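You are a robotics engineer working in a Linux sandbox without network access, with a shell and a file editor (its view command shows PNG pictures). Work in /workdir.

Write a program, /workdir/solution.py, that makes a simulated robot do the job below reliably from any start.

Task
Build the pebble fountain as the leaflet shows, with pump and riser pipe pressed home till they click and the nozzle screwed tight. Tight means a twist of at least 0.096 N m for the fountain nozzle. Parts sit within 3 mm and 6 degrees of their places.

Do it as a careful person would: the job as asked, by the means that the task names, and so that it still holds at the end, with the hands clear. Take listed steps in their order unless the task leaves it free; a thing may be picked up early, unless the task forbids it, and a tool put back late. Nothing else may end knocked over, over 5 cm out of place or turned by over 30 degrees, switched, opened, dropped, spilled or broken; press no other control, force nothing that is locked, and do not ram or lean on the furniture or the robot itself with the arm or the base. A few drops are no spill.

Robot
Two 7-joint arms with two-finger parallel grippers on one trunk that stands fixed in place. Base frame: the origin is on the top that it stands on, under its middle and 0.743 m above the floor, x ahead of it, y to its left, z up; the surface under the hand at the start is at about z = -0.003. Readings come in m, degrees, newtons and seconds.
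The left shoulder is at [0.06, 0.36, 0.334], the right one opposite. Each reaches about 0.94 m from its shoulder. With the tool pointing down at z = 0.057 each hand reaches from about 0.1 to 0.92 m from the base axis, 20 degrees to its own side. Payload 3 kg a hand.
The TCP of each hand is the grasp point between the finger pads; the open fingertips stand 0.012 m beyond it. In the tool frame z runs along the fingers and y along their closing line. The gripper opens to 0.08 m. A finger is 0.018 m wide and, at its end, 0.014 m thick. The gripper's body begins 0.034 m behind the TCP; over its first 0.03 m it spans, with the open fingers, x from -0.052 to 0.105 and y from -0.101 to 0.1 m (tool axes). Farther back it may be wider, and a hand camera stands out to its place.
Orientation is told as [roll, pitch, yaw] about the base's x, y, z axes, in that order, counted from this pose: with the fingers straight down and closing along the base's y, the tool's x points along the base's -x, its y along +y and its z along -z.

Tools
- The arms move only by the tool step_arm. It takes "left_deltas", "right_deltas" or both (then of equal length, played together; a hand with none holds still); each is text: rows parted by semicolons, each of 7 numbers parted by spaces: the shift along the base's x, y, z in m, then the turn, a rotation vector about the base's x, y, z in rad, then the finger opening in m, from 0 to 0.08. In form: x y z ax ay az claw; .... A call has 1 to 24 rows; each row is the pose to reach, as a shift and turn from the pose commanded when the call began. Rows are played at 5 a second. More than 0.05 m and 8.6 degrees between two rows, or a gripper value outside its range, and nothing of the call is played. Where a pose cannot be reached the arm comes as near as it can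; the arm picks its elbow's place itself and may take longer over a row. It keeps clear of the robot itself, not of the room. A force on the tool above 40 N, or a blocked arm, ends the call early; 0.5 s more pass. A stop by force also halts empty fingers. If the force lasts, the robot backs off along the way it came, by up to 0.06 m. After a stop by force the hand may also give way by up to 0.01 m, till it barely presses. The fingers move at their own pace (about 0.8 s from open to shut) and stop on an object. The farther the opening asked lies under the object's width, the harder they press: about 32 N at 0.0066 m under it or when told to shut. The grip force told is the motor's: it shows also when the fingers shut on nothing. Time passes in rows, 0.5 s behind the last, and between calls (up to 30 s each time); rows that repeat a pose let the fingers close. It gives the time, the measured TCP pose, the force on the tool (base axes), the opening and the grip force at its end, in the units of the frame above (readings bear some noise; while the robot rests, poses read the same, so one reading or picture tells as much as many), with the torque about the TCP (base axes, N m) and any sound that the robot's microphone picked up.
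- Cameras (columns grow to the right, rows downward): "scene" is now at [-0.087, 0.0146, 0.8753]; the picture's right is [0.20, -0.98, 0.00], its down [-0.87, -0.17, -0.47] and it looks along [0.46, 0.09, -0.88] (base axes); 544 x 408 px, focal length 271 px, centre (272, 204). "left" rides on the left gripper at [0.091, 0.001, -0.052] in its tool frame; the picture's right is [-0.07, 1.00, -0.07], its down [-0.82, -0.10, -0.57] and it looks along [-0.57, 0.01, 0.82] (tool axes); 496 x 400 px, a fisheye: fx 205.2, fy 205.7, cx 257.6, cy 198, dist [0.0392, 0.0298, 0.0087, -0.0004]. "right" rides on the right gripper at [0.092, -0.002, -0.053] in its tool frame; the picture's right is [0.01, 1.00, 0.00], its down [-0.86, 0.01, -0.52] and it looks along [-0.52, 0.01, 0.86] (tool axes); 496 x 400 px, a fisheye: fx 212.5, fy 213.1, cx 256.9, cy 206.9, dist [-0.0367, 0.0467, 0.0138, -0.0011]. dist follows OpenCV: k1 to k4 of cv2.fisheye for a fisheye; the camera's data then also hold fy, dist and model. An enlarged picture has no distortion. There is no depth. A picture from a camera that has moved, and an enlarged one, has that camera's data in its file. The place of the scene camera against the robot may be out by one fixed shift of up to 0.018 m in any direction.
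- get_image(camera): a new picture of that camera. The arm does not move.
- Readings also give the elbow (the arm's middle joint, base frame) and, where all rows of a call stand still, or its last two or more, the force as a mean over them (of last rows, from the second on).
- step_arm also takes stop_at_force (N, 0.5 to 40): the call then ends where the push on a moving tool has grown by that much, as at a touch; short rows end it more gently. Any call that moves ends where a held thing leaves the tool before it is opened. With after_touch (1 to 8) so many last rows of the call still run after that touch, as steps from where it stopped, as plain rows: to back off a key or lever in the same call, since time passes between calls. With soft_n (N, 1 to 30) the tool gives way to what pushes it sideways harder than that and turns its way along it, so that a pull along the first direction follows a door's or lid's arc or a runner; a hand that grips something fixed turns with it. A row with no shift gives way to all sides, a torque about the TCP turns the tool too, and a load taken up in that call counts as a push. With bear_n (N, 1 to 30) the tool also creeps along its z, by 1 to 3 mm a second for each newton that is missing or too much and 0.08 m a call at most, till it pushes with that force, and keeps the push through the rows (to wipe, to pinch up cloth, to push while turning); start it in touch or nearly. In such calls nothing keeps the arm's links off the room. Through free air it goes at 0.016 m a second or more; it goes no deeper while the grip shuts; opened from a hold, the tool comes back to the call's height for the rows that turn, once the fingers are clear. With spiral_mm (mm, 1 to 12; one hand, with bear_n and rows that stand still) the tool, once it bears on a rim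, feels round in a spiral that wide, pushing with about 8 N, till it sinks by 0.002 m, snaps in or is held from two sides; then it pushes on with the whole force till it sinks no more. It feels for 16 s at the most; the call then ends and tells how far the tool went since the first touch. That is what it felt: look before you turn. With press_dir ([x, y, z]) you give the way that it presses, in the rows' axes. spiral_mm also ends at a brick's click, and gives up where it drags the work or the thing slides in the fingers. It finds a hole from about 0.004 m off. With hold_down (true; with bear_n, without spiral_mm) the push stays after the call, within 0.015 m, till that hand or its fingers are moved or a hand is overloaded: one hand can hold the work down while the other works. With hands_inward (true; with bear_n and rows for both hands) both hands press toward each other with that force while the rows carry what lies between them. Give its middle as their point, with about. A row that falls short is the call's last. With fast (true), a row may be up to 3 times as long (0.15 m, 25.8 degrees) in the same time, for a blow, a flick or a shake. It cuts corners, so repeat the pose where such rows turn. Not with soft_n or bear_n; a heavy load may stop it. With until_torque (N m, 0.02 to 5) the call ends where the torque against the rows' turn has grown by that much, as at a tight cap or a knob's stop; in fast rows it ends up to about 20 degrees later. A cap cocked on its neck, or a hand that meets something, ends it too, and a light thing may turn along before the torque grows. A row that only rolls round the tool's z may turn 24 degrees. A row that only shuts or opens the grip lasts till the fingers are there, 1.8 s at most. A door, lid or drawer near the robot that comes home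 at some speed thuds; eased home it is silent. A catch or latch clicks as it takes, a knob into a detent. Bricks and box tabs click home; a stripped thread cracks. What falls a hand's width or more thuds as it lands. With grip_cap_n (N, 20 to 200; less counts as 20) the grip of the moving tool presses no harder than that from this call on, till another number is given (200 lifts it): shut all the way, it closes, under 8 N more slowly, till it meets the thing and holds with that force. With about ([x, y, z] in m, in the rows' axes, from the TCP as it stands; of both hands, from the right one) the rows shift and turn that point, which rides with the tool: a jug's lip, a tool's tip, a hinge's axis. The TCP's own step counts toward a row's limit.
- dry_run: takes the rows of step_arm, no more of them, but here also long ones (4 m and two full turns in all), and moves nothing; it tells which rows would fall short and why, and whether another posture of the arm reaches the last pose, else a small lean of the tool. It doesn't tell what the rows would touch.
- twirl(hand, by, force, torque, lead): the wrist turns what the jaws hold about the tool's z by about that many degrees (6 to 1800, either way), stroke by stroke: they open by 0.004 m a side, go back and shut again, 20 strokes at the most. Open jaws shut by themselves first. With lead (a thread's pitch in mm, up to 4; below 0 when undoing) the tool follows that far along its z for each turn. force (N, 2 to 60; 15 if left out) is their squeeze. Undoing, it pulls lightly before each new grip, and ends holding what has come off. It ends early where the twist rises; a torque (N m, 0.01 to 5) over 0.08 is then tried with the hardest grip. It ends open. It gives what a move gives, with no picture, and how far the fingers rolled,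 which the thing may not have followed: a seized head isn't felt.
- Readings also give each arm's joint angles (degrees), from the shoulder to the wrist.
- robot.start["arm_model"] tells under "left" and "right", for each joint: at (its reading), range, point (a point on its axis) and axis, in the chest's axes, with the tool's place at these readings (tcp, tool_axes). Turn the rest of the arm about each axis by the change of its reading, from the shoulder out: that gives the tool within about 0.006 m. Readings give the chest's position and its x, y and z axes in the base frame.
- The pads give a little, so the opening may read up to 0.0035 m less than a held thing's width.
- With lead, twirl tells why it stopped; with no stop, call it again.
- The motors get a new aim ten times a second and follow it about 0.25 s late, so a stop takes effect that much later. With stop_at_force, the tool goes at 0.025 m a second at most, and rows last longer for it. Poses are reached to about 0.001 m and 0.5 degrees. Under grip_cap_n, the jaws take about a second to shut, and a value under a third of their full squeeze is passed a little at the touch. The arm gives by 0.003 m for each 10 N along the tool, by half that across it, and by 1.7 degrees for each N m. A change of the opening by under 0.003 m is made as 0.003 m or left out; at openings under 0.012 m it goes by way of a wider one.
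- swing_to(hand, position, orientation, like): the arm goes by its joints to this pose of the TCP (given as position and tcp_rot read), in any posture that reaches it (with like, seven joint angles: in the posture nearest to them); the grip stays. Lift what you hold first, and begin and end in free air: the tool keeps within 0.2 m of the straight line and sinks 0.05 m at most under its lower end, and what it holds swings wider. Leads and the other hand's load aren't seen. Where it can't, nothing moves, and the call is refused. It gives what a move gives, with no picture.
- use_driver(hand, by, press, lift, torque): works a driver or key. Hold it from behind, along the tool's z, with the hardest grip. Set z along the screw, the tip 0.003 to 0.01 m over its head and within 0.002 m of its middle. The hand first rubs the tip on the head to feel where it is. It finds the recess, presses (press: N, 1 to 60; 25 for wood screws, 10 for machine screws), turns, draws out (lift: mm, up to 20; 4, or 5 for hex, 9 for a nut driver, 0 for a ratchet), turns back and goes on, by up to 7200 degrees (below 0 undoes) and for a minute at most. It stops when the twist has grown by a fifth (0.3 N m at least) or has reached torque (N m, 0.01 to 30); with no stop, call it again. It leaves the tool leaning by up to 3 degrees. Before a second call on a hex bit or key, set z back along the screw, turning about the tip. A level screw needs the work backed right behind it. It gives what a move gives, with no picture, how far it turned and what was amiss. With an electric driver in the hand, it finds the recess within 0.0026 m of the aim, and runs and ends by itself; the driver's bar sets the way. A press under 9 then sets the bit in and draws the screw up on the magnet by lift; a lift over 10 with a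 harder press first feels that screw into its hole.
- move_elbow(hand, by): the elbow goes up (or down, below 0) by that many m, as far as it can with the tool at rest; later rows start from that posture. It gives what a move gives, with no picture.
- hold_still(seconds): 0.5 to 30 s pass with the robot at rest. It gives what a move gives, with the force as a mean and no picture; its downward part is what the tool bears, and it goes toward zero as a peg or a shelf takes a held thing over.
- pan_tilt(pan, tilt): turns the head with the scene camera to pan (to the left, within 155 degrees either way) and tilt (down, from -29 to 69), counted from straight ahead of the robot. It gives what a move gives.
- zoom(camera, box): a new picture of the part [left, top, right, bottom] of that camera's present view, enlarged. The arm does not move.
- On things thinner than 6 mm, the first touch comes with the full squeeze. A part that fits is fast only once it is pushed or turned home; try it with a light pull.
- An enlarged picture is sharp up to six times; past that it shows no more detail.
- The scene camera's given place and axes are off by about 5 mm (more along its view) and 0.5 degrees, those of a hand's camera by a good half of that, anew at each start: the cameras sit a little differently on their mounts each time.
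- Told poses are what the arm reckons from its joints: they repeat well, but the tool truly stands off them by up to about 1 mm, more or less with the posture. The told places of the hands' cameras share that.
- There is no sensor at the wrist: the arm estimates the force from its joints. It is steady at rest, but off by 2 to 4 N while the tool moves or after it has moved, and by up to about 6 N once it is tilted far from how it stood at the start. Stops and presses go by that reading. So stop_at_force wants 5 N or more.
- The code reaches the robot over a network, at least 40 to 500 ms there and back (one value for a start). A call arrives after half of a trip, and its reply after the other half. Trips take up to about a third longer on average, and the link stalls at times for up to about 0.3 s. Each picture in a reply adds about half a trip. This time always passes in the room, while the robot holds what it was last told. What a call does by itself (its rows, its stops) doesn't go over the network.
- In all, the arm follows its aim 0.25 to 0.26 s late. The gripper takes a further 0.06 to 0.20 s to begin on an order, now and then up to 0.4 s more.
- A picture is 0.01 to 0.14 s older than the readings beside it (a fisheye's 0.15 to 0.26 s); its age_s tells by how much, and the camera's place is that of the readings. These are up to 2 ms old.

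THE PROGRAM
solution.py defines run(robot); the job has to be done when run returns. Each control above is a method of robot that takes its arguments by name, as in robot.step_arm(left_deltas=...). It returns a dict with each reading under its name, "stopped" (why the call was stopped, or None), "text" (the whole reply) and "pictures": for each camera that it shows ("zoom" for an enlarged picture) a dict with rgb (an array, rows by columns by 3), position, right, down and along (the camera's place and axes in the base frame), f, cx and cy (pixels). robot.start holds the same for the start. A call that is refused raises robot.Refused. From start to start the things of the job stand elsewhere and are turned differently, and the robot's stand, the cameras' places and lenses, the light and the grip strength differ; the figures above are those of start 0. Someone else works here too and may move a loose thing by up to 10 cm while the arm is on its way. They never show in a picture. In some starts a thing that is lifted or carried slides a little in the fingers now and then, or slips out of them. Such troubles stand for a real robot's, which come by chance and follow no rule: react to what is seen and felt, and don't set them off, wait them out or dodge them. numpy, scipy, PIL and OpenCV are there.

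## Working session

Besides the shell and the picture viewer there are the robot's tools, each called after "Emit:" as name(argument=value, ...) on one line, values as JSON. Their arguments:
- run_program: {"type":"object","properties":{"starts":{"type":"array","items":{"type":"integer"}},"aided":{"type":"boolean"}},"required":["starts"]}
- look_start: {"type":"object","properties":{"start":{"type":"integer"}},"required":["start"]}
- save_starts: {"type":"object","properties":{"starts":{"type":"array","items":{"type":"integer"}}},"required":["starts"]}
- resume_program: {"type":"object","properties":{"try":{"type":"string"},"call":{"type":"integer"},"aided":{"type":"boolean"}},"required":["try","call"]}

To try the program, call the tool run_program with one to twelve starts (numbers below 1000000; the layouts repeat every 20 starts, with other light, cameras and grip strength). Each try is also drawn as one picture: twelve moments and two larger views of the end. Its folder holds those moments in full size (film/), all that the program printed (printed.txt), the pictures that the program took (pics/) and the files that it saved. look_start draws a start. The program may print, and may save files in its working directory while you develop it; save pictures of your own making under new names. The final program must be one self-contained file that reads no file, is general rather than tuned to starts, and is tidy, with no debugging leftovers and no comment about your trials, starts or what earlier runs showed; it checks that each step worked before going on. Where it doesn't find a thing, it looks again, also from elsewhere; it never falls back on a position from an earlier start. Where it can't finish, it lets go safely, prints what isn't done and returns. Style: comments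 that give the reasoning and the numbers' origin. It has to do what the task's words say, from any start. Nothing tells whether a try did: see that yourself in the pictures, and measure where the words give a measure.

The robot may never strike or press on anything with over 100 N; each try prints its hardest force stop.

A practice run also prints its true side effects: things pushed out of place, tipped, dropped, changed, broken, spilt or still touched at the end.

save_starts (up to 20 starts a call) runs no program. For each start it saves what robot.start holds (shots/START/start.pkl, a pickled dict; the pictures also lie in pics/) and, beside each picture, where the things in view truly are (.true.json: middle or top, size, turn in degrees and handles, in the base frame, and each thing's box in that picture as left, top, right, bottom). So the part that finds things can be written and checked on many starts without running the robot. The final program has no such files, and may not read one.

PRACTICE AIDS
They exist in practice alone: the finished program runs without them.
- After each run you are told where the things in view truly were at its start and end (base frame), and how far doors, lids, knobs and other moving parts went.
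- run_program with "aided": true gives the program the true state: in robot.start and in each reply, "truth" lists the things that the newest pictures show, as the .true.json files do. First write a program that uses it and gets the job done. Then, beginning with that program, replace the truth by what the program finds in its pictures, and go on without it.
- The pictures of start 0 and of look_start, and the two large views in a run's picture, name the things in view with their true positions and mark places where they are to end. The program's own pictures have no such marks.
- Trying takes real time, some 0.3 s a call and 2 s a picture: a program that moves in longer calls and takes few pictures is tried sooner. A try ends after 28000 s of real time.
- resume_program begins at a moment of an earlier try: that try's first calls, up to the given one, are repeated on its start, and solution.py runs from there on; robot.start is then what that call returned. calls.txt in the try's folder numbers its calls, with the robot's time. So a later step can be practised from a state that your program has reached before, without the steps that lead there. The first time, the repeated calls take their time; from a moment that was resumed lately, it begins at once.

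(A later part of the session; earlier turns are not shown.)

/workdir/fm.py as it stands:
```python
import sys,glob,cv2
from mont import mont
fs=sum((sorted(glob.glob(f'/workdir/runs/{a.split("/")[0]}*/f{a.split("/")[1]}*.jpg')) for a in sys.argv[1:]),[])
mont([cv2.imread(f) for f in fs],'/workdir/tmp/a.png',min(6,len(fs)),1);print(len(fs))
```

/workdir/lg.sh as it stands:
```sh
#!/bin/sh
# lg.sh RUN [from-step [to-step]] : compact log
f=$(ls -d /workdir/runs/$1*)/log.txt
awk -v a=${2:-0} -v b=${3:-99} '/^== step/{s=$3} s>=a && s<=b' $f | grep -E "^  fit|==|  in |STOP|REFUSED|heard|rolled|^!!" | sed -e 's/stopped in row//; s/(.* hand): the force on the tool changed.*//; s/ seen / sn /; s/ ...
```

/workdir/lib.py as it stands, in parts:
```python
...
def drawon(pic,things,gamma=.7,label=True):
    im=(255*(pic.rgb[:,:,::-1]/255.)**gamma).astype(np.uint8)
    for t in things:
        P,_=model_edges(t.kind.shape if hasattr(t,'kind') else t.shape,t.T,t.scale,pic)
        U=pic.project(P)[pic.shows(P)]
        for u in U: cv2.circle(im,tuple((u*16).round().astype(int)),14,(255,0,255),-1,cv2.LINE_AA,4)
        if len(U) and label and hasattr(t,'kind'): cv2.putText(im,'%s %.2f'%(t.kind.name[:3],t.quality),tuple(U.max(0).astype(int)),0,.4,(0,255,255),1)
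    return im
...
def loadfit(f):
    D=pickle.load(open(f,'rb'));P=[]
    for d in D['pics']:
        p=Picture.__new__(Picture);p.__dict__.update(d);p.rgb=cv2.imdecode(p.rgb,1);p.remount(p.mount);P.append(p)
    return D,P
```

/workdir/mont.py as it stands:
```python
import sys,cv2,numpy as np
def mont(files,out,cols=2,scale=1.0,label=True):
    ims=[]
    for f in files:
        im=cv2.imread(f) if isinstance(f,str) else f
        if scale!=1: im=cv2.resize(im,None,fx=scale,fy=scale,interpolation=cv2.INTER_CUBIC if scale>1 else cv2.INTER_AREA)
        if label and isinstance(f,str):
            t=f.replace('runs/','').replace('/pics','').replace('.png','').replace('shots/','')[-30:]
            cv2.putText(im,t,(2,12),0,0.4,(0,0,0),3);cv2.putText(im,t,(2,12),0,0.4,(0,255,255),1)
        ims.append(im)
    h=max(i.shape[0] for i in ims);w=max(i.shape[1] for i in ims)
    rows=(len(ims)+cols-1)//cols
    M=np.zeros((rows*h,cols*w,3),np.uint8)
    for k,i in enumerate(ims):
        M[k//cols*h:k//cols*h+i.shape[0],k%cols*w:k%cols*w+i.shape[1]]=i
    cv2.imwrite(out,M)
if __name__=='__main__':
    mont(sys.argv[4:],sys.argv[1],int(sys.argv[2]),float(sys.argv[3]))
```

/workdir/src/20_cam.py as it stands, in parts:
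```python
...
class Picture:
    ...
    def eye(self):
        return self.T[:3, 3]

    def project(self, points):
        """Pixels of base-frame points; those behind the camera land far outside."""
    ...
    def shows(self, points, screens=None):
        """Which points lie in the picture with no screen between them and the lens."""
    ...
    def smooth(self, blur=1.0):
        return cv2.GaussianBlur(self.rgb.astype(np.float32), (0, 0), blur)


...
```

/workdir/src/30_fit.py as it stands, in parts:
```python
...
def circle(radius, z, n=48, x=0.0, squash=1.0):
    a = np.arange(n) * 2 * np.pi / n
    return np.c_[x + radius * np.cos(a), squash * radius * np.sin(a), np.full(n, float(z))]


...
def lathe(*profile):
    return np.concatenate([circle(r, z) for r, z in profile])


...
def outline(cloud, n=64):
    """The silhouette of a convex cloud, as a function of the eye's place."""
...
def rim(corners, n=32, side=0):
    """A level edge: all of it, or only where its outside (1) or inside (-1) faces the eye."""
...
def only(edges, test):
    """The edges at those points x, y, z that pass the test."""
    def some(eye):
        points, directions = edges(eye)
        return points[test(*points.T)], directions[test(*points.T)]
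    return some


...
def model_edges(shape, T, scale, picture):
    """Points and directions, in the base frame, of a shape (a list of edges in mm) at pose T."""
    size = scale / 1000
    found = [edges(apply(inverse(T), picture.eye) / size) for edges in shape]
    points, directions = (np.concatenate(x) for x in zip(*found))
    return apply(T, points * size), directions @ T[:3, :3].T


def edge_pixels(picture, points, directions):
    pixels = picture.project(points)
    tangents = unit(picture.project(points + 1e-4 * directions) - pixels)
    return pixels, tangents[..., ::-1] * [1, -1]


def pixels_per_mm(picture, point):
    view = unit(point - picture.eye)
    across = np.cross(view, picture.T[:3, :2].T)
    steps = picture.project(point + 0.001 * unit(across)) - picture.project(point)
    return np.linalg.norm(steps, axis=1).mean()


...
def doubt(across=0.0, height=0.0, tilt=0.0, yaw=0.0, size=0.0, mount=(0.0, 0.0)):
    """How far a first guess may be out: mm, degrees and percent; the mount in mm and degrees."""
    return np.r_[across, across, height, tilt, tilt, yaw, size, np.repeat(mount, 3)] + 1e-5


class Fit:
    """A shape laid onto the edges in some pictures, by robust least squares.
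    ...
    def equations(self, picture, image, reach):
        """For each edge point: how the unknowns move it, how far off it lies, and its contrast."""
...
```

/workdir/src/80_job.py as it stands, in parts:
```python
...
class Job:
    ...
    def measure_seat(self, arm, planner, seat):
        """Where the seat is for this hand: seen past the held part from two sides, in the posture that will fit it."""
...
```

Emit:
resume_program(try="031_start60", call=346)

```text
start 60: the program ran to its end; ended at 1172 s after 291 calls; force stops 0; side effects: none; picture: runs/032_start60/film.png
truly, at the start (base frame, m): fountain basin middle [0.407, 0.142, 0.028], turned -100.0 degrees; filter cartridge middle [0.433, 0.315, 0.014], turned -65.0 degrees; filter cartridge middle [0.247, 0.255, 0.014], turned 7.0 degrees; fountain deck middle [0.295, 0.474, 0.007], turned -22.0 degrees; candle cup middle [0.118, -0.174, 0.004], turned -132.0 degrees; tea light middle [0.478, -0.278, 0.005], turned -15.0 degrees; candle cup middle [0.297, -0.242, 0.004], turned 72.0 degrees; tea light middle [0.246, 0.032, 0.005], turned 12.0 degrees; grey pebble middle [0.361, -0.14, 0.006], turned 149.0 degrees; spacer ring middle [0.495, 0.598, 0.003], turned -51.0 degrees; red pebble middle [0.183, -0.261, 0.006], turned -8.0 degrees; spacer ring middle [0.652, 0.47, 0.003], turned 73.0 degrees; white pebble middle [0.506, -0.077, 0.006], turned 171.0 degrees; spacer ring middle [0.679, 0.259, 0.003], turned 88.0 degrees; black pebble middle [0.519, 0.063, 0.006], turned -14.0 degrees; spacer ring middle [0.287, 0.141, 0.003], turned -160.0 degrees
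truly, at the end (base frame, m): fountain basin middle [0.407, 0.142, 0.028], turned -100.0 degrees; fountain deck middle [0.407, 0.142, 0.059], turned -100.0 degrees; candle cup middle [0.118, -0.174, 0.004], turned -132.0 degrees; tea light middle [0.478, -0.278, 0.005], turned -15.0 degrees; candle cup middle [0.4, -0.062, 0.004], turned 159.0 degrees; tea light middle [0.246, 0.032, 0.005], turned 12.0 degrees; grey pebble middle [0.406, 0.14, 0.078], turned -108.0 degrees; red pebble middle [0.395, 0.227, 0.067], turned -154.0 degrees; white pebble middle [0.406, 0.142, 0.117], turned -120.0 degrees; black pebble middle [0.406, 0.143, 0.145], turned -85.0 degrees; yellow pebble middle [0.407, 0.142, 0.173], turned -110.0 degrees; fountain nozzle middle [0.407, 0.142, 0.212], turned 93.0 degrees
the left hand fell short: None
Not done: cup, cup, tea light, tea light
steps 15 calls 637 real 821 cpu 23
```

```bash
cd /workdir && ./lg.sh 032 8 9; ./lg.sh 032 10 | grep -vE "examine|check_hold|measure_seat|take "; tail -12 runs/032*/log.txt | cut -c1-260
```

```text
== step 8 ring call 347
001_examine ring sup 0.68 clo 0.43 sn 1.00 mv [ 0.08 -0.14 -1.96] at [679.  259.8  -4.9] 0.0 sc 0.996
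002_take ring sup 0.94 clo 0.57 sn 0.91 mv [ 0.14 -0.04 -1.   -0.3 ] at [678.8 260.7  -4. ] 0.0 sc 0.993
003_check_hold ring sup 0.54 clo 0.38 sn 0.88 mv [-0.54 -0.19] at [405.4 141.5 258.4] 19.9 sc 0.993
004_check_hold ring sup 0.84 clo 0.57 sn 0.90 mv [-0.7  -1.63 -1.01 -6.82  1.61] at [405.3 140.1 257.4] 19.7 sc 0.993
005_measure_seat ring sup 0.71 clo 0.39 sn 1.00 mv [ 0.35  1.04 -2.46] at [406.3 142.6  33.4] -100.0 sc 0.996
006_measure_seat ring sup 0.85 clo 0.51 sn 1.00 mv [-0.39 -0.34 -1.08] at [406.1 143.   34.8] -100.0 sc 0.996
371 597 glide<insert l [406.3 138.4 205.4] F [-1.5, 0.3, 0.2] w 0.0203 STOP  4 
  in ring: left 73.6 short 0.0 depth 93.3 off [ 0.21  1.46 -1.08] err [-0.01 -0.22]
007_check_hold ring sup 0.95 clo 0.56 sn 0.90 mv [-0.1   0.29] at [405.9 142.7 223.8] 20.0 sc 0.993
008_measure_seat ring sup 0.72 clo 0.47 sn 1.00 mv [ 0.1   0.99 -1.22] at [406.  142.6  34.6] -100.0 sc 0.996
009_measure_seat ring sup 0.71 clo 0.47 sn 1.00 mv [ 0.1  -0.21 -1.19] at [406.  142.6  34.7] -100.0 sc 0.996
  in ring: left -0.2 short 0.0 depth 93.3 off [ 0.1   0.99 -1.22] err [-0.12  0.24]
010_check_seated ring sup 0.49 clo 0.29 sn 0.49 mv [ 0.31  1.04 -1.  ] at [406.2 142.6 113.9] -100.0 sc 0.996
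== step 9 white pebble call 386
011_examine white pebble sup 0.86 clo 0.49 sn 1.00 mv [ 0.38 -0.52  0.6   0.39] at [505.1 -78.4  -2.4] 170.4 sc 0.996
012_examine white pebble sup 0.31 clo 0.24 sn 1.00 mv [ 0.75 -0.58 -0.65 -0.1 ] at [505.4 -78.5  -3.6] -10.1 sc 0.996
013_take white pebble sup 0.71 clo 0.43 sn 0.90 mv [-0.04 -0.17  0.43 -0.24  0.1 ] at [504.4 -79.8  -2.6] 170.2 sc 0.997
014_check_hold white pebble sup 0.74 clo 0.42 sn 0.89 mv [-0.27  0.05  0.  ] at [406.  141.6 261.8] -120.2 sc 0.997
015_measure_seat white pebble sup 0.93 clo 0.62 sn 1.00 mv [ 0.22 -0.11 -1.09] at [406.1 141.5  34.8] -100.0 sc 0.996
016_measure_seat white pebble sup 0.93 clo 0.62 sn 1.00 mv [-0.38  0.49 -1.09] at [406.1 141.5  34.8] -100.0 sc 0.996
  in white pebble: left 33.2 short 33.1 depth 81.8 off [ 0.22 -0.11 -1.09] err [-0.11  0.13]
017_check_seated white pebble sup 0.34 clo 0.19 sn 0.73 mv [ 1.22 -1.83 -1.12 -4.02] at [407.1 139.8 125.3] -124.0 sc 0.996
== step 10 ring call 416
  in ring: left -0.2 short 0.0 depth 65.4 off [ 0.84 -0.09 -0.66] err [0.09 0.11]
023_check_seated ring sup 0.56 clo 0.33 sn 0.54 mv [ 0.9  -0.08 -0.22] at [406.8 141.5 142.5] -100.0 sc 0.996
== step 11 black pebble call 444
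  in black pebble: left 5.9 short 5.7 depth 53.9 off [-0.22  0.73 -0.95] err [-0.22 -0.06]
031_check_seated black pebble sup 0.29 clo 0.17 sn 0.75 mv [ 1.34  1.11 -0.06  8.29] at [407.2 142.7 154.2] -76.7 sc 0.996
== step 12 ring call 474
  in ring: left 0.0 short 0.0 depth 37.6 off [ 0.15  1.45 -1.43] err [0.3 0.4]
038_check_seated ring sup 0.28 clo 0.15 sn 0.55 mv [-0.46 -0.21 -0.22] at [405.4 141.4 170.4] -100.0 sc 0.996
== step 13 yellow pebble call 503
  in yellow pebble: left -0.4 short 0.0 depth 26.0 off [ 0.26  0.23 -0.94] err [-0.13 -0.15]
045_check_seated yellow pebble sup 0.37 clo 0.27 sn 0.79 mv [ 0.39 -1.42 -2.36  1.79] at [406.3 140.2 179.8] -108.2 sc 0.996
== step 14 nozzle call 535
563 924 glide<insert l [408.1 140.4 222.1] F [-1.1, -0.1, 0.5] w 0.0242 STOP  6 
  in nozzle: left 7.9 short 5.6 depth 8.7 off [-1.1   0.49 -1.87] err [ 0.23 -0.03]
574 937 glide<insert l [408.2 140.8 222.2] F [-1.5, 0.3, 0.2] w 0.0242 STOP  5 
  in nozzle: left 8.2 short 5.6 depth 8.7 off [-1.15  0.17 -2.12] err [0.03 0.51]
585 951 glide<insert l [407.9 140.7 222.6] F [-0.2, -0.1, 0.1] w 0.0242 STOP  6 
  in nozzle: left 6.8 short 5.6 depth 8.7 off [-1.12  0.71 -0.28] err [ 0.41 -0.69]
057_tighten nozzle sup 0.72 clo 0.63 sn 1.00 mv [ 0.17  0.05 -0.21] at [406.7 141.  204.9] 0.0 sc 0.996
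595 1020  r [406.3 141.4 216.4] F [0.5, -1.3, -0.3] w 0.0386  {'fingers rolled': 720.0}
596 1071  r [406.8 141.7 214.4] F [-1.1, -1.5, 0.6] w 0.0382  {'fingers rolled': 720.0}
597 1097  r [407.2 140.7 214. ] F [0.3, -0.5, 0.0] w 0.0382 STOP the twist at the wrist rose to the torque asked for {'fingers rolled': 185.
== step 15 cup call 598
626 1148 glide<withdraw<travel<visit l [426.1 238.7 213.2] F [-0.9, -1.0, -1.1] w 0.0445  
627 1150 swing<travel<visit<lay_down<free_hands l [425.8 239.4 513.2] F [-0.1, -1.2, -0.9] w 0.0445  
628 1154 swing<travel<visit<lay_down<free_hands l [399.1 -63.8 377.9] F [-1.9, -0.4, 0.8] w 0.0445  
629 1156 swing<travel<visit<lay_down<free_hands l [399.8 -64.1  77.9] F [-0.8, -1.5, 1.2] w 0.0445  
630 1157 glide<move<visit<lay_down l [399.7 -64.   77.4] F [-1.0, -1.5, 1.1] w 0.0445  
631 1159 glide<move<lay_down<free_hands l [399.7 -64.   42.6] F [-0.5, -0.5, 0.3] w 0.0445  
632 1160 glide<lower<lay_down<free_hands l [399.6 -64.3  26. ] F [-1.3, -0.5, 1.2] w 0.0445  
633 1162 glide<lower<lay_down<free_hands l [399.5 -64.1  15.8] F [-1.0, -0.7, 1.8] w 0.0445  
634 1164 jaws<let_go<lay_down<free_hands<stand_clear l [399.4 -64.   15.6] F [-1.1, -0.7, 2.4] w 0.0526  
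635 1167 glide<move<lay_down<free_hands l [399.5 -63.9  66. ] F [-1.7, -0.1, 0.2] w 0.0526  
636 1169 swing<swing<travel<park<stand_clear l [554.4 295.4 315.7] F [-0.6, -1.0, 0.7] w 0.0526  
637 1172 swing<swing<travel<park<stand_clear l [358.  568.7 482.4] F [0.3, -2.7, 0.4] w 0.0526  
```

```bash
cd /workdir && python3 fm.py 032/08_ 032/09_
```

```text
23
```

View /workdir/tmp/a.png

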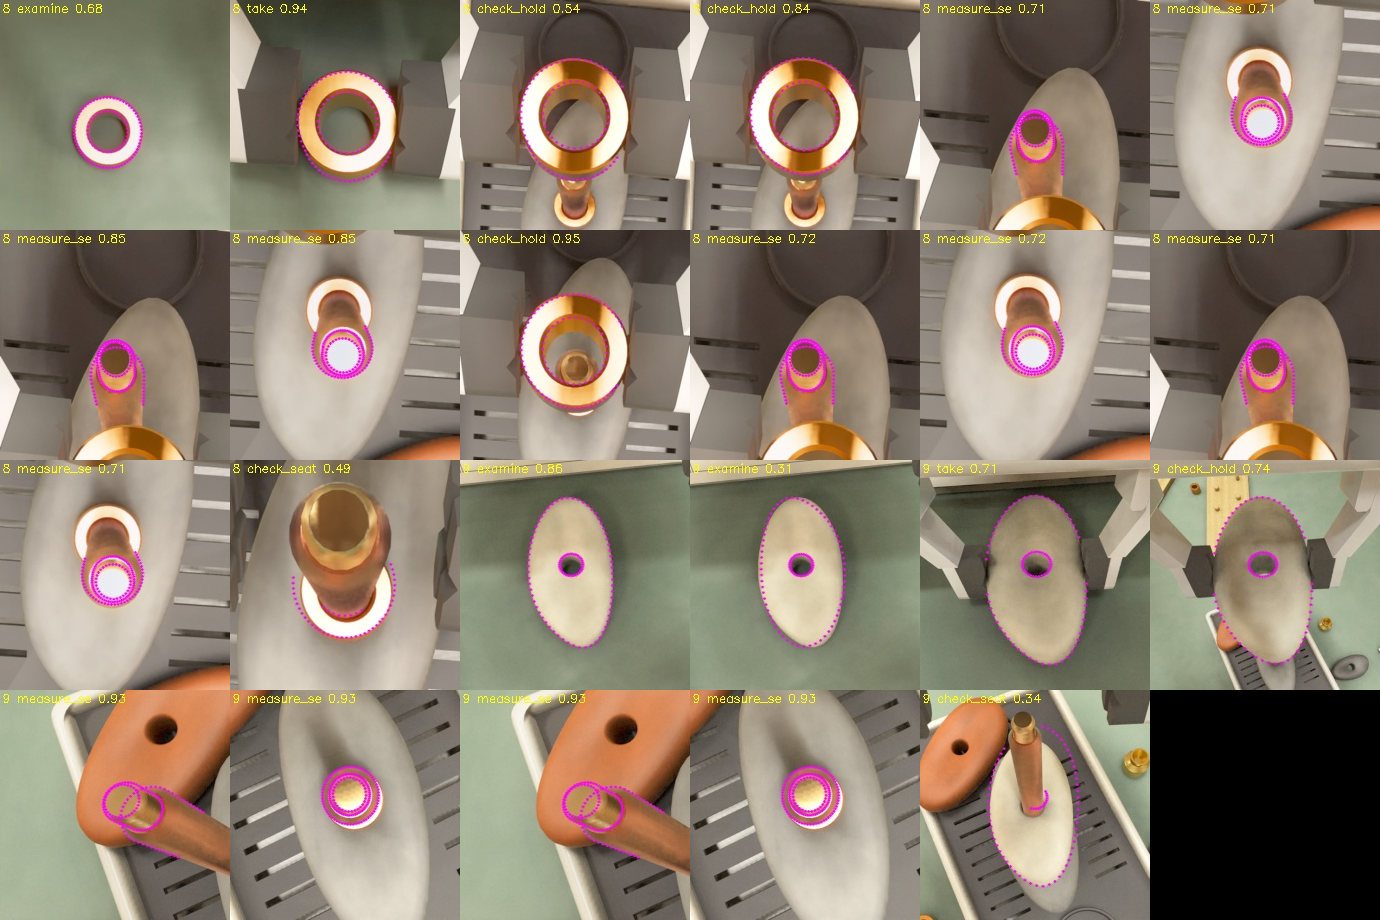

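```bash
cd /workdir && ls runs/032*/film; ls runs/032*/pics | grep png | head -5; ls runs/032*/pics | wc -l; for n in 262 290 319 330 335 340 345 346 347 350; do sed -n ${n}p runs/031*/calls.txt | tr '\n' ' ';  sed -n ${n}p runs/032*/calls.txt; done; awk '$1>=332 && $1<=346' runs/031*/log.txt | cut -c1-130; awk '$1>=347 && $1<=365' runs/032*/log.txt | cut -c1-130;  awk '$1>=610 && $1<=626' runs/032*/log.txt | cut -c1-330
```

```text
00_416s.png
01_463s.png
02_489s.png
03_544s.png
04_606s.png
05_676s.png
06_713s.png
07_792s.png
08_879s.png
09_1020s.png
10_1097s.png
11_1172s.png
391_zoom.png
396_left.png
398_zoom.png
404_zoom.png
409_zoom.png
130
262 417.3 s hold_still 262 417.3 s hold_still
290 465.2 s step_arm 290 465.2 s step_arm
319 512.2 s zoom 319 512.2 s zoom
330 529.4 s step_arm 330 529.4 s step_arm
335 536.0 s zoom 335 536.1 s zoom
340 542.8 s step_arm 340 542.9 s step_arm
345 557.1 s step_arm 345 552.3 s step_arm
346 557.3 s zoom 346 552.4 s zoom
347 561.4 s step_arm 347 553.7 s hold_still
350 566.2 s step_arm 350 561.2 s step_arm
332 533 swing<travel<visit<insert l [408.2 138.5 374.9] F [-0.1, -0.4, -1.0] w 0.0484  
333 534 swing<travel<visit<insert l [408.1 137.9 274.7] F [0.2, 1.4, -1.0] w 0.0484  
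334 536 glide<move<visit<insert l [408.  138.  274.3] F [0.1, 1.1, -1.1] w 0.0484  
336 538 glide<move<measure_seat<insert l [468.1 138.7 239. ] F [0.4, 1.0, -1.5] w 0.0484  
338 541 glide<move<measure_seat<insert l [356.2 108.5 239.2] F [0.0, 0.4, -1.4] w 0.0484  
340 543 glide<move<insert l [407.4 139.8 239.5] F [-1.3, 0.3, -1.3] w 0.0484  
341 544 glide<move<insert l [407.4 139.9 227.5] F [-0.1, 1.1, -1.3] w 0.0484  
342 548 glide<insert l [407.2 139.6 210. ] F [-0.6, 0.6, -2.2] w 0.0484  
343 553 glide<insert l [407.  139.5 122.5] F [-0.6, 0.1, -1.4] w 0.0484  
344 555 jaws<let_go l [407.  139.6 122.5] F [-0.6, 0.1, 0.3] w 0.0566  
345 557 glide<move l [407.5 139.9 173. ] F [0.2, -0.5, -0.6] w 0.0566  
347 554 _run_code<_run_module_as_main r [ 358.3 -568.7  481.9] F [-0.2, -1.7, -0.4] w 0.0421  
348 558 glide<withdraw<travel<visit l [407.2 139.9 331.9] F [-0.8, -0.1, -0.2] w 0.08  
349 560 swing<travel<visit l [673.7 254.8 102.6] F [-2.1, 0.8, 2.4] w 0.08  
350 561 glide<move<visit l [673.7 254.6 102.8] F [-2.0, 0.7, 2.4] w 0.08  
352 563 glide<move l [673.7 254.6 102.7] F [-2.0, 0.8, 2.5] w 0.08  
354 567 glide<move<take l [677.5 256.9 324.7] F [-0.3, -0.3, 1.6] w 0.0296  
355 571 glide<move<take l [677.4 257.1  35.1] F [-0.1, 1.3, 2.6] w 0.0296  
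356 573 glide<take l [677.5 257.   13.6] F [0.0, -0.4, 2.5] w 0.0296  
357 575 jaws<take l [677.5 257.   13.4] F [0.0, -0.3, 2.4] w 0.0203  
359 578 glide<move<take l [677.3 257.3  52.9] F [-1.4, -0.4, 1.0] w 0.0203  
360 581 glide<withdraw<take l [677.1 257.2 324.6] F [-1.0, 0.3, 1.4] w 0.0203  
361 583 swing<travel<visit<insert l [405.9 137.5 275.9] F [-0.9, 0.0, 1.0] w 0.0203  
362 584 glide<move<visit<insert l [406.  137.8 275.8] F [-0.7, -0.2, 1.1] w 0.0203  
364 586 glide<move<measure_seat<insert l [405.9 166.9 240.9] F [-1.6, -0.4, 1.4] w 0.0203  
610 1122 jaws<take l [ 294.6 -241.4   16.4] F [-1.4, -1.7, 3.8] w 0.0445  
612 1124 glide<move<take l [ 294.7 -240.6   56. ] F [-2.0, -1.5, 2.0] w 0.0445  
613 1125 glide<withdraw<take l [ 294.7 -240.2   77.5] F [-1.3, -1.5, 2.8] w 0.0445  
614 1127 swing<swing<travel<visit<insert l [629.1  61.2 257.4] F [-0.6, -2.0, 2.8] w 0.0445  
615 1130 swing<swing<travel<visit<insert l [653.8 464.5 443.2] F [-1.5, -0.6, 1.6] w 0.0445  
616 1133 swing<swing<travel<visit<insert l [520.3 367.8 212. ] F [0.2, -1.7, -0.8] w 0.0445  
617 1135 swing<swing<travel<visit<insert l [424.2 230.3 247.3] F [-1.0, -1.0, -1.4] w 0.0445  
618 1137 glide<move<visit<insert l [424.3 230.4 247.2] F [-1.1, -0.9, -1.4] w 0.0445  
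620 1140 glide<move<measure_seat<insert l [484.8 230.5 104.5] F [-1.0, -1.5, -1.3] w 0.0445  
622 1142 glide<move<measure_seat<insert l [454.4 282.4 104.5] F [0.4, -1.8, -0.3] w 0.0445  
624 1144 glide<move<insert l [426.3 239.1 104.3] F [-0.7, -1.0, -0.9] w 0.0445  
625 1146 glide<move<insert l [427.7 238.6  89.4] F [-2.6, -3.3, 24.1] w 0.0445  
626 1148 glide<withdraw<travel<visit l [426.1 238.7 213.2] F [-0.9, -1.0, -1.1] w 0.0445  
```

```bash
cd /workdir && for n in 341 342 343 344; do sed -n ${n}p runs/031*/calls.txt | tr '\n' ' ';  sed -n ${n}p runs/032*/calls.txt; done; ls runs/032*/ | grep -vE "^f[0-9]|^s[0-9]"; grep -n "def loadfit" -A14 lib.py; grep -n "def drawon" -A8 lib.py; cat mont.py; ls runs/032*/ | grep "measure_seat.pkl" | tr '\n' ' '
```

```text
341 544.3 s step_arm 341 544.4 s step_arm
342 547.5 s step_arm 342 546.3 s step_arm
343 552.6 s step_arm 343 547.4 s step_arm
344 554.7 s step_arm 344 549.8 s step_arm
calls.txt
film
film.png
log.txt
pics
printed.txt
solution.py
52:def loadfit(f):
53-    D=pickle.load(open(f,'rb'));P=[]
54-    for d in D['pics']:
55-        p=Picture.__new__(Picture);p.__dict__.update(d);p.rgb=cv2.imdecode(p.rgb,1);p.remount(p.mount);P.append(p)
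56-    return D,P
17:def drawon(pic,things,gamma=.7,label=True):
18-    im=(255*(pic.rgb[:,:,::-1]/255.)**gamma).astype(np.uint8)
19-    for t in things:
20-        P,_=model_edges(t.kind.shape if hasattr(t,'kind') else t.shape,t.T,t.scale,pic)
21-        U=pic.project(P)[pic.shows(P)]
22-        for u in U: cv2.circle(im,tuple((u*16).round().astype(int)),14,(255,0,255),-1,cv2.LINE_AA,4)
23-        if len(U) and label and hasattr(t,'kind'): cv2.putText(im,'%s %.2f'%(t.kind.name[:3],t.quality),tuple(U.max(0).astype(int)),0,.4,(0,255,255),1)
24-    return im
25-NAMES={'fountain basin':BASIN,'filter cartridge':FILTER,'candle cup':CUP,'white pebble':WHITE,'grey pebble':GREY,'fountain deck':DECK,'black pebble':BLACK,'red pebble':RED,'tea light':LIGHT,'spacer ring':RING,'fountain pump':PUMP,'yellow pebble':YELLOW}
import sys,cv2,numpy as np
def mont(files,out,cols=2,scale=1.0,label=True):
    ims=[]
    for f in files:
        im=cv2.imread(f) if isinstance(f,str) else f
        if scale!=1: im=cv2.resize(im,None,fx=scale,fy=scale,interpolation=cv2.INTER_CUBIC if scale>1 else cv2.INTER_AREA)
        if label and isinstance(f,str):
            t=f.replace('runs/','').replace('/pics','').replace('.png','').replace('shots/','')[-30:]
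            cv2.putText(im,t,(2,12),0,0.4,(0,0,0),3);cv2.putText(im,t,(2,12),0,0.4,(0,255,255),1)
        ims.append(im)
    h=max(i.shape[0] for i in ims);w=max(i.shape[1] for i in ims)
    rows=(len(ims)+cols-1)//cols
    M=np.zeros((rows*h,cols*w,3),np.uint8)
    for k,i in enumerate(ims):
        M[k//cols*h:k//cols*h+i.shape[0],k%cols*w:k%cols*w+i.shape[1]]=i
    cv2.imwrite(out,M)
if __name__=='__main__':
    mont(sys.argv[4:],sys.argv[1],int(sys.argv[2]),float(sys.argv[3]))
f08_005_measure_seat.pkl f08_006_measure_seat.pkl f08_008_measure_seat.pkl f08_009_measure_seat.pkl f09_015_measure_seat.pkl f09_016_measure_seat.pkl f10_021_measure_seat.pkl f10_022_measure_seat.pkl f11_029_measure_seat.pkl f11_030_measure_seat.pkl f12_036_measure_seat.pkl f12_037_measure_seat.pkl f13_043_measure_seat.pkl f13_044_measure_seat.pkl f14_049_measure_seat.pkl f14_050_measure_seat.pkl f14_052_measure_seat.pkl f14_053_measure_seat.pkl f14_055_measure_seat.pkl f14_056_measure_seat.pkl f15_062_measure_seat.pkl f15_063_measure_seat.pkl 
```

```bash
cd /workdir && cat > vf.py <<'E'
# vf.py SHAPE size RUN/tag ... : full-size overlays of saved fits, cropped round the model
import sys,glob
from lib import *
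from mont import mont
from types import SimpleNamespace as NS
ims=[];size=int(sys.argv[2])
for a in sys.argv[3:]:
    r,t=a.split('/');D,P=loadfit(glob.glob(f'runs/{r}*/f*{t}*.pkl')[0]);sh=eval(sys.argv[1]);sh=getattr(sh,'shape',sh)
    for p in P:
        im=drawon(p,[NS(shape=sh,T=D['T'],scale=D['scale'])],.9)
        U=p.project(model_edges(sh,D['T'],D['scale'],p)[0]);c=(U.min(0)+U.max(0))/2;h=np.ptp(U,axis=0).max()*1.3
        ims.append(cv2.resize(cv2.getRectSubPix(im,(int(h),int(h)),tuple(c)),(size,size),interpolation=cv2.INTER_CUBIC)[::-1,::-1].copy())
        cv2.putText(ims[-1],'%s %.1fpx/mm'%(a,pixels_per_mm(p,model_edges(sh,D['T'],D['scale'],p)[0][0])),(2,12),0,.4,(255,0,0),1)
mont(ims,'tmp/a.png',min(len(ims),1400//size))
E
OPENBLAS_NUM_THREADS=1 python3 vf.py PIPE_TIP 340 031/07_019 032/08_006 032/14_049 032/14_055
```

```text
(no output)
```

View /workdir/tmp/a.png

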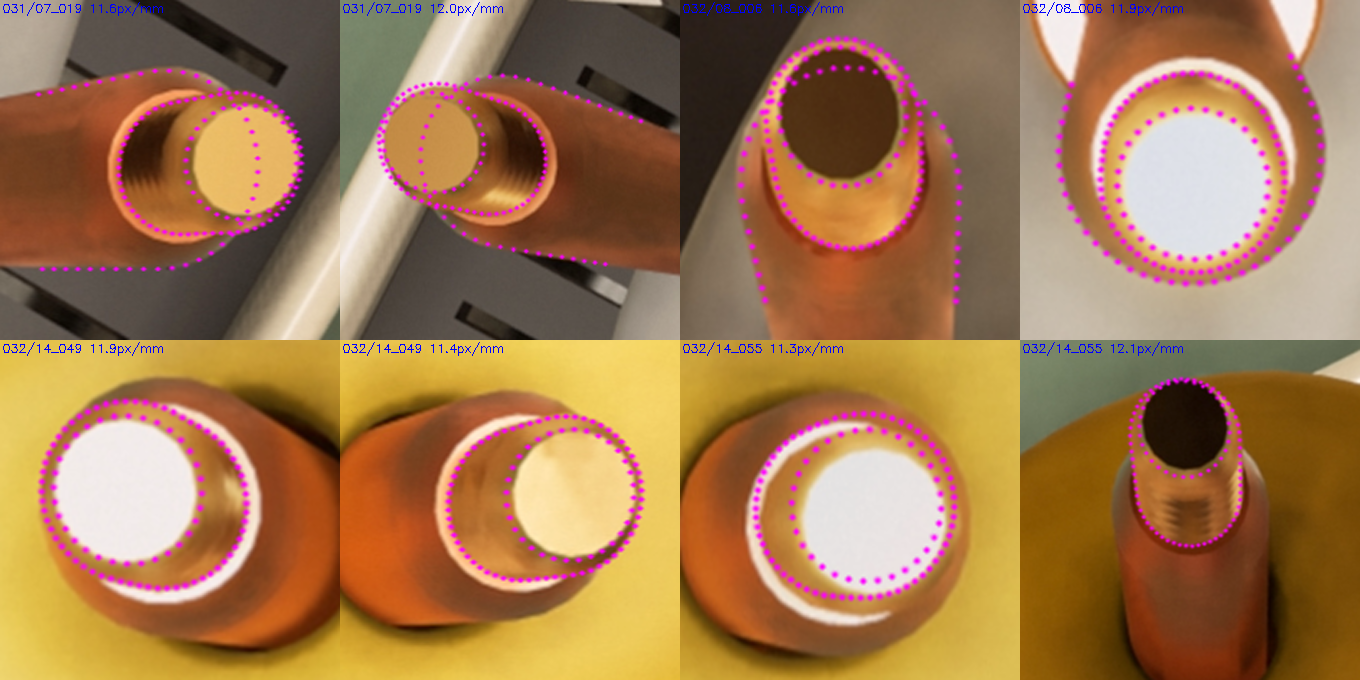

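```bash
cd /workdir && cat > learn2.py <<'E'
# learn shape parameters from saved fits: each picture gets its own lateral shift
import glob
from lib import *
def learn(files,make,p0,reach=1.0,sig=None,rounds=4,per_picture=True):
    data=[]
    for f in files:
        D,P=loadfit(f)
        for Q in ([[p] for p in P] if per_picture else [P]): data.append([Q,D['T'],D['kit']])
    p=np.array(p0,float);sig=doubt(2,0.3) if sig is None else sig
    for it in range(rounds):
        A=np.eye(len(p))*4;b=np.zeros(len(p));cl=[]
        for d in data:
            Q,T,sc=d;f=Fit(make(*p),Q,T,sc,sig,reach);cl.append(f.closeness);Js=[];Ks=[];ms=[];ws=[]
            if f.support<.35: continue
            for q in Q:
                pts,dirs=model_edges(make(*p),f.T,sc,q);U,N=edge_pixels(q,pts,dirs);seen=q.shows(pts)
                if seen.sum()<5: continue
                k=pixels_per_mm(q,pts.mean(0));r=max(1.5,(0.8 if it<2 else .4)*k)
                J,m,c=f.equations(q,q.smooth(),r/k);K=[]
                for i in range(len(p)):
                    pp=p.copy();pp[i]+=.05;P2,D2=model_edges(make(*pp),f.T,sc,q);U2=q.project(P2)
                    j=cKDTree(P2).query(pts)[1];K.append(np.clip(np.sum((U2[j]-U)*N,1)/.05,-3*k,3*k)[seen]/(.3*r))
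                Js.append(J);Ks.append(np.array(K).T);ms.append(m);ws.append((c/(c+.05))**2/(1+m**2))
            J,K,m,w=map(np.concatenate,(Js,Ks,ms,ws))
            H=J.T@(w[:,None]*J)+np.diag(sig**-2.);C=J.T@(w[:,None]*K)
            A+=K.T@(w[:,None]*K)-C.T@np.linalg.solve(H,C);b+=K.T@(w*m)
        print(it,len(data),'clo %.3f'%np.mean(cl),p.round(2).tolist());p+=np.linalg.solve(A,b)
    return p
E
cat > tmp/l.py <<'E'
from learn2 import *
fs=sorted(glob.glob('runs/03[12]*/f0[5-9]*measure_seat.pkl')+glob.glob('runs/032*/f1[0-4]*measure_seat.pkl'))[1::2]
learn(fs,lambda a,b,c,d,e:[rim(circle(a,173),48),rim(circle(b,c),48,1),outline(lathe((d,c),(d,172),(a,173)),32),only(outline(lathe((e,140),(e,161.8),(b,c)),48),lambda x,y,z:(z>141)&(z<161))],[2.9,4.5,163.8,3.8,5.8])
E
OPENBLAS_NUM_THREADS=1 PYTHONPATH=. python3 tmp/l.py; grep -n "def match_near" -B32 -A14 src/50_find.py;  grep -n "def best_fit" -A10 src/50_find.py
```

```text
64-        return [self.T @ box(*(self.scale * np.array([s.min(0), s.max(0)]).T)) for s in self.kind.solids]
65-
66-    def footprint(self):
67-        return cv2.convexHull(np.float32(1000 * self.solids()[0][:, :2]))
68-
69-    def overlaps(self, other):
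70-        a, b = self.footprint(), other.footprint()
71-        return cv2.intersectConvexConvex(a, b)[0] > 0.2 * min(cv2.contourArea(a), cv2.contourArea(b))
72-
73-
74-def edge_image(picture, bare, blur):
75-    return np.dstack([np.log(picture.smooth(blur) + DARK_LEVEL) @ OPPONENT.T,
76-                      cv2.GaussianBlur(np.float32(bare), (0, 0), blur)])
77-
78-
79-def best_match(shape, scale, places, yaws, step, picture, image):
80-    """The place and turn at which a shape's edges meet the most contrast; places are `step` mm apart."""
81-    middle = places.mean(0)
82-    apart = max(1.0, 0.8 * step * pixels_per_mm(picture, middle))
83-    best = -1, None, scale
84-    for yaw in yaws:
85-        points, directions = (x[::3] for x in model_edges(shape, upright(middle, yaw), scale, picture))
86-        across = apart * edge_pixels(picture, points, directions)[1]
87-        pixels = picture.project(points + (places - middle)[:, None])
88-        change = picture.sample(pixels + across, image) - picture.sample(pixels - across, image)
89-        contrast = np.linalg.norm(change[..., :3], axis=2)
90-        score = np.mean((contrast / (contrast + 0.15) + abs(change[..., 3])) * picture.holds(pixels), 1)
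91-        if score.max() > best[0]:
92-            best = score.max(), upright(places[score.argmax()], yaw), scale
93-    return best
94-
95-
96:def match_near(shape, thing, picture, far, turned=0):
97-    """The best pose for a shape within `far` mm and `turned` degrees of where a thing is thought to be."""
98-    steps = np.linspace(-far, far, 21) / 1000
99-    places = thing.place + np.stack(np.meshgrid(steps, steps, [0]), -1).reshape(-1, 3)
100-    step, yaws = far / 10, yaw_of(thing.T) + np.arange(-turned, turned + 1, 2)
101-    image = edge_image(picture, np.zeros(picture.rgb.shape[:2]), 0.4 * step * pixels_per_mm(picture, thing.place))
102-    return best_match(shape, thing.scale, places, yaws, step, picture, image)[1]
103-
104-
105-class Search:
106-    """Looks for parts that stand at height z in one picture; `bare` marks the empty ground in it."""
107-
108-    def __init__(self, picture, bare, z, within=None):
109-        self.picture, self.bare, self.z = picture, bare, z
110-        coarse = map_cells(5 * COARSE, z)
184:def best_fit(kind, pictures, guesses, *more):
185-    """The two ends of a pebble, or of the board, differ only a little, so both are tried."""
186-    ways = (0, 180) if kind.period == 360 else (0,)
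187-    return max((Fit(kind.shape, pictures, T @ upright([0, 0, 0], way), *more) for T in guesses for way in ways),
188-               key=lambda fit: fit.closeness)Traceback (most recent call last):
  File "/workdir/tmp/l.py", line 1, in <module>
    from learn2 import *
  File "/workdir/learn2.py", line 3, in <module>
    from lib import *
  File "/workdir/lib.py", line 2, in <module>
    for f in sorted(glob.glob('src/*.py')): exec(compile(open(f).read(),f,'exec'))
                                            ~~~~^^^^^^^^^^^^^^^^^^^^^^^^^^^^^^^^^^
  File "src/10_kin.py", line 6, in <module>
    import cv2
ModuleNotFoundError: No module named 'cv2'
```

```bash
cd /workdir && printf '#!/bin/sh\ncd /workdir\nOPENBLAS_NUM_THREADS=1 PYTHONPATH=/workdir:$PYTHONPATH exec python3 "$@"\n' > py && chmod +x py && ./py tmp/l.py
```

```text
0 26 clo 0.586 [2.9, 4.5, 163.8, 3.8, 5.8]
1 26 clo 0.764 [2.95, 4.4, 164.32, 3.82, 5.84]
2 26 clo 0.742 [2.96, 4.4, 164.53, 3.83, 5.85]
3 26 clo 0.764 [2.95, 4.44, 164.47, 3.82, 5.85]
```

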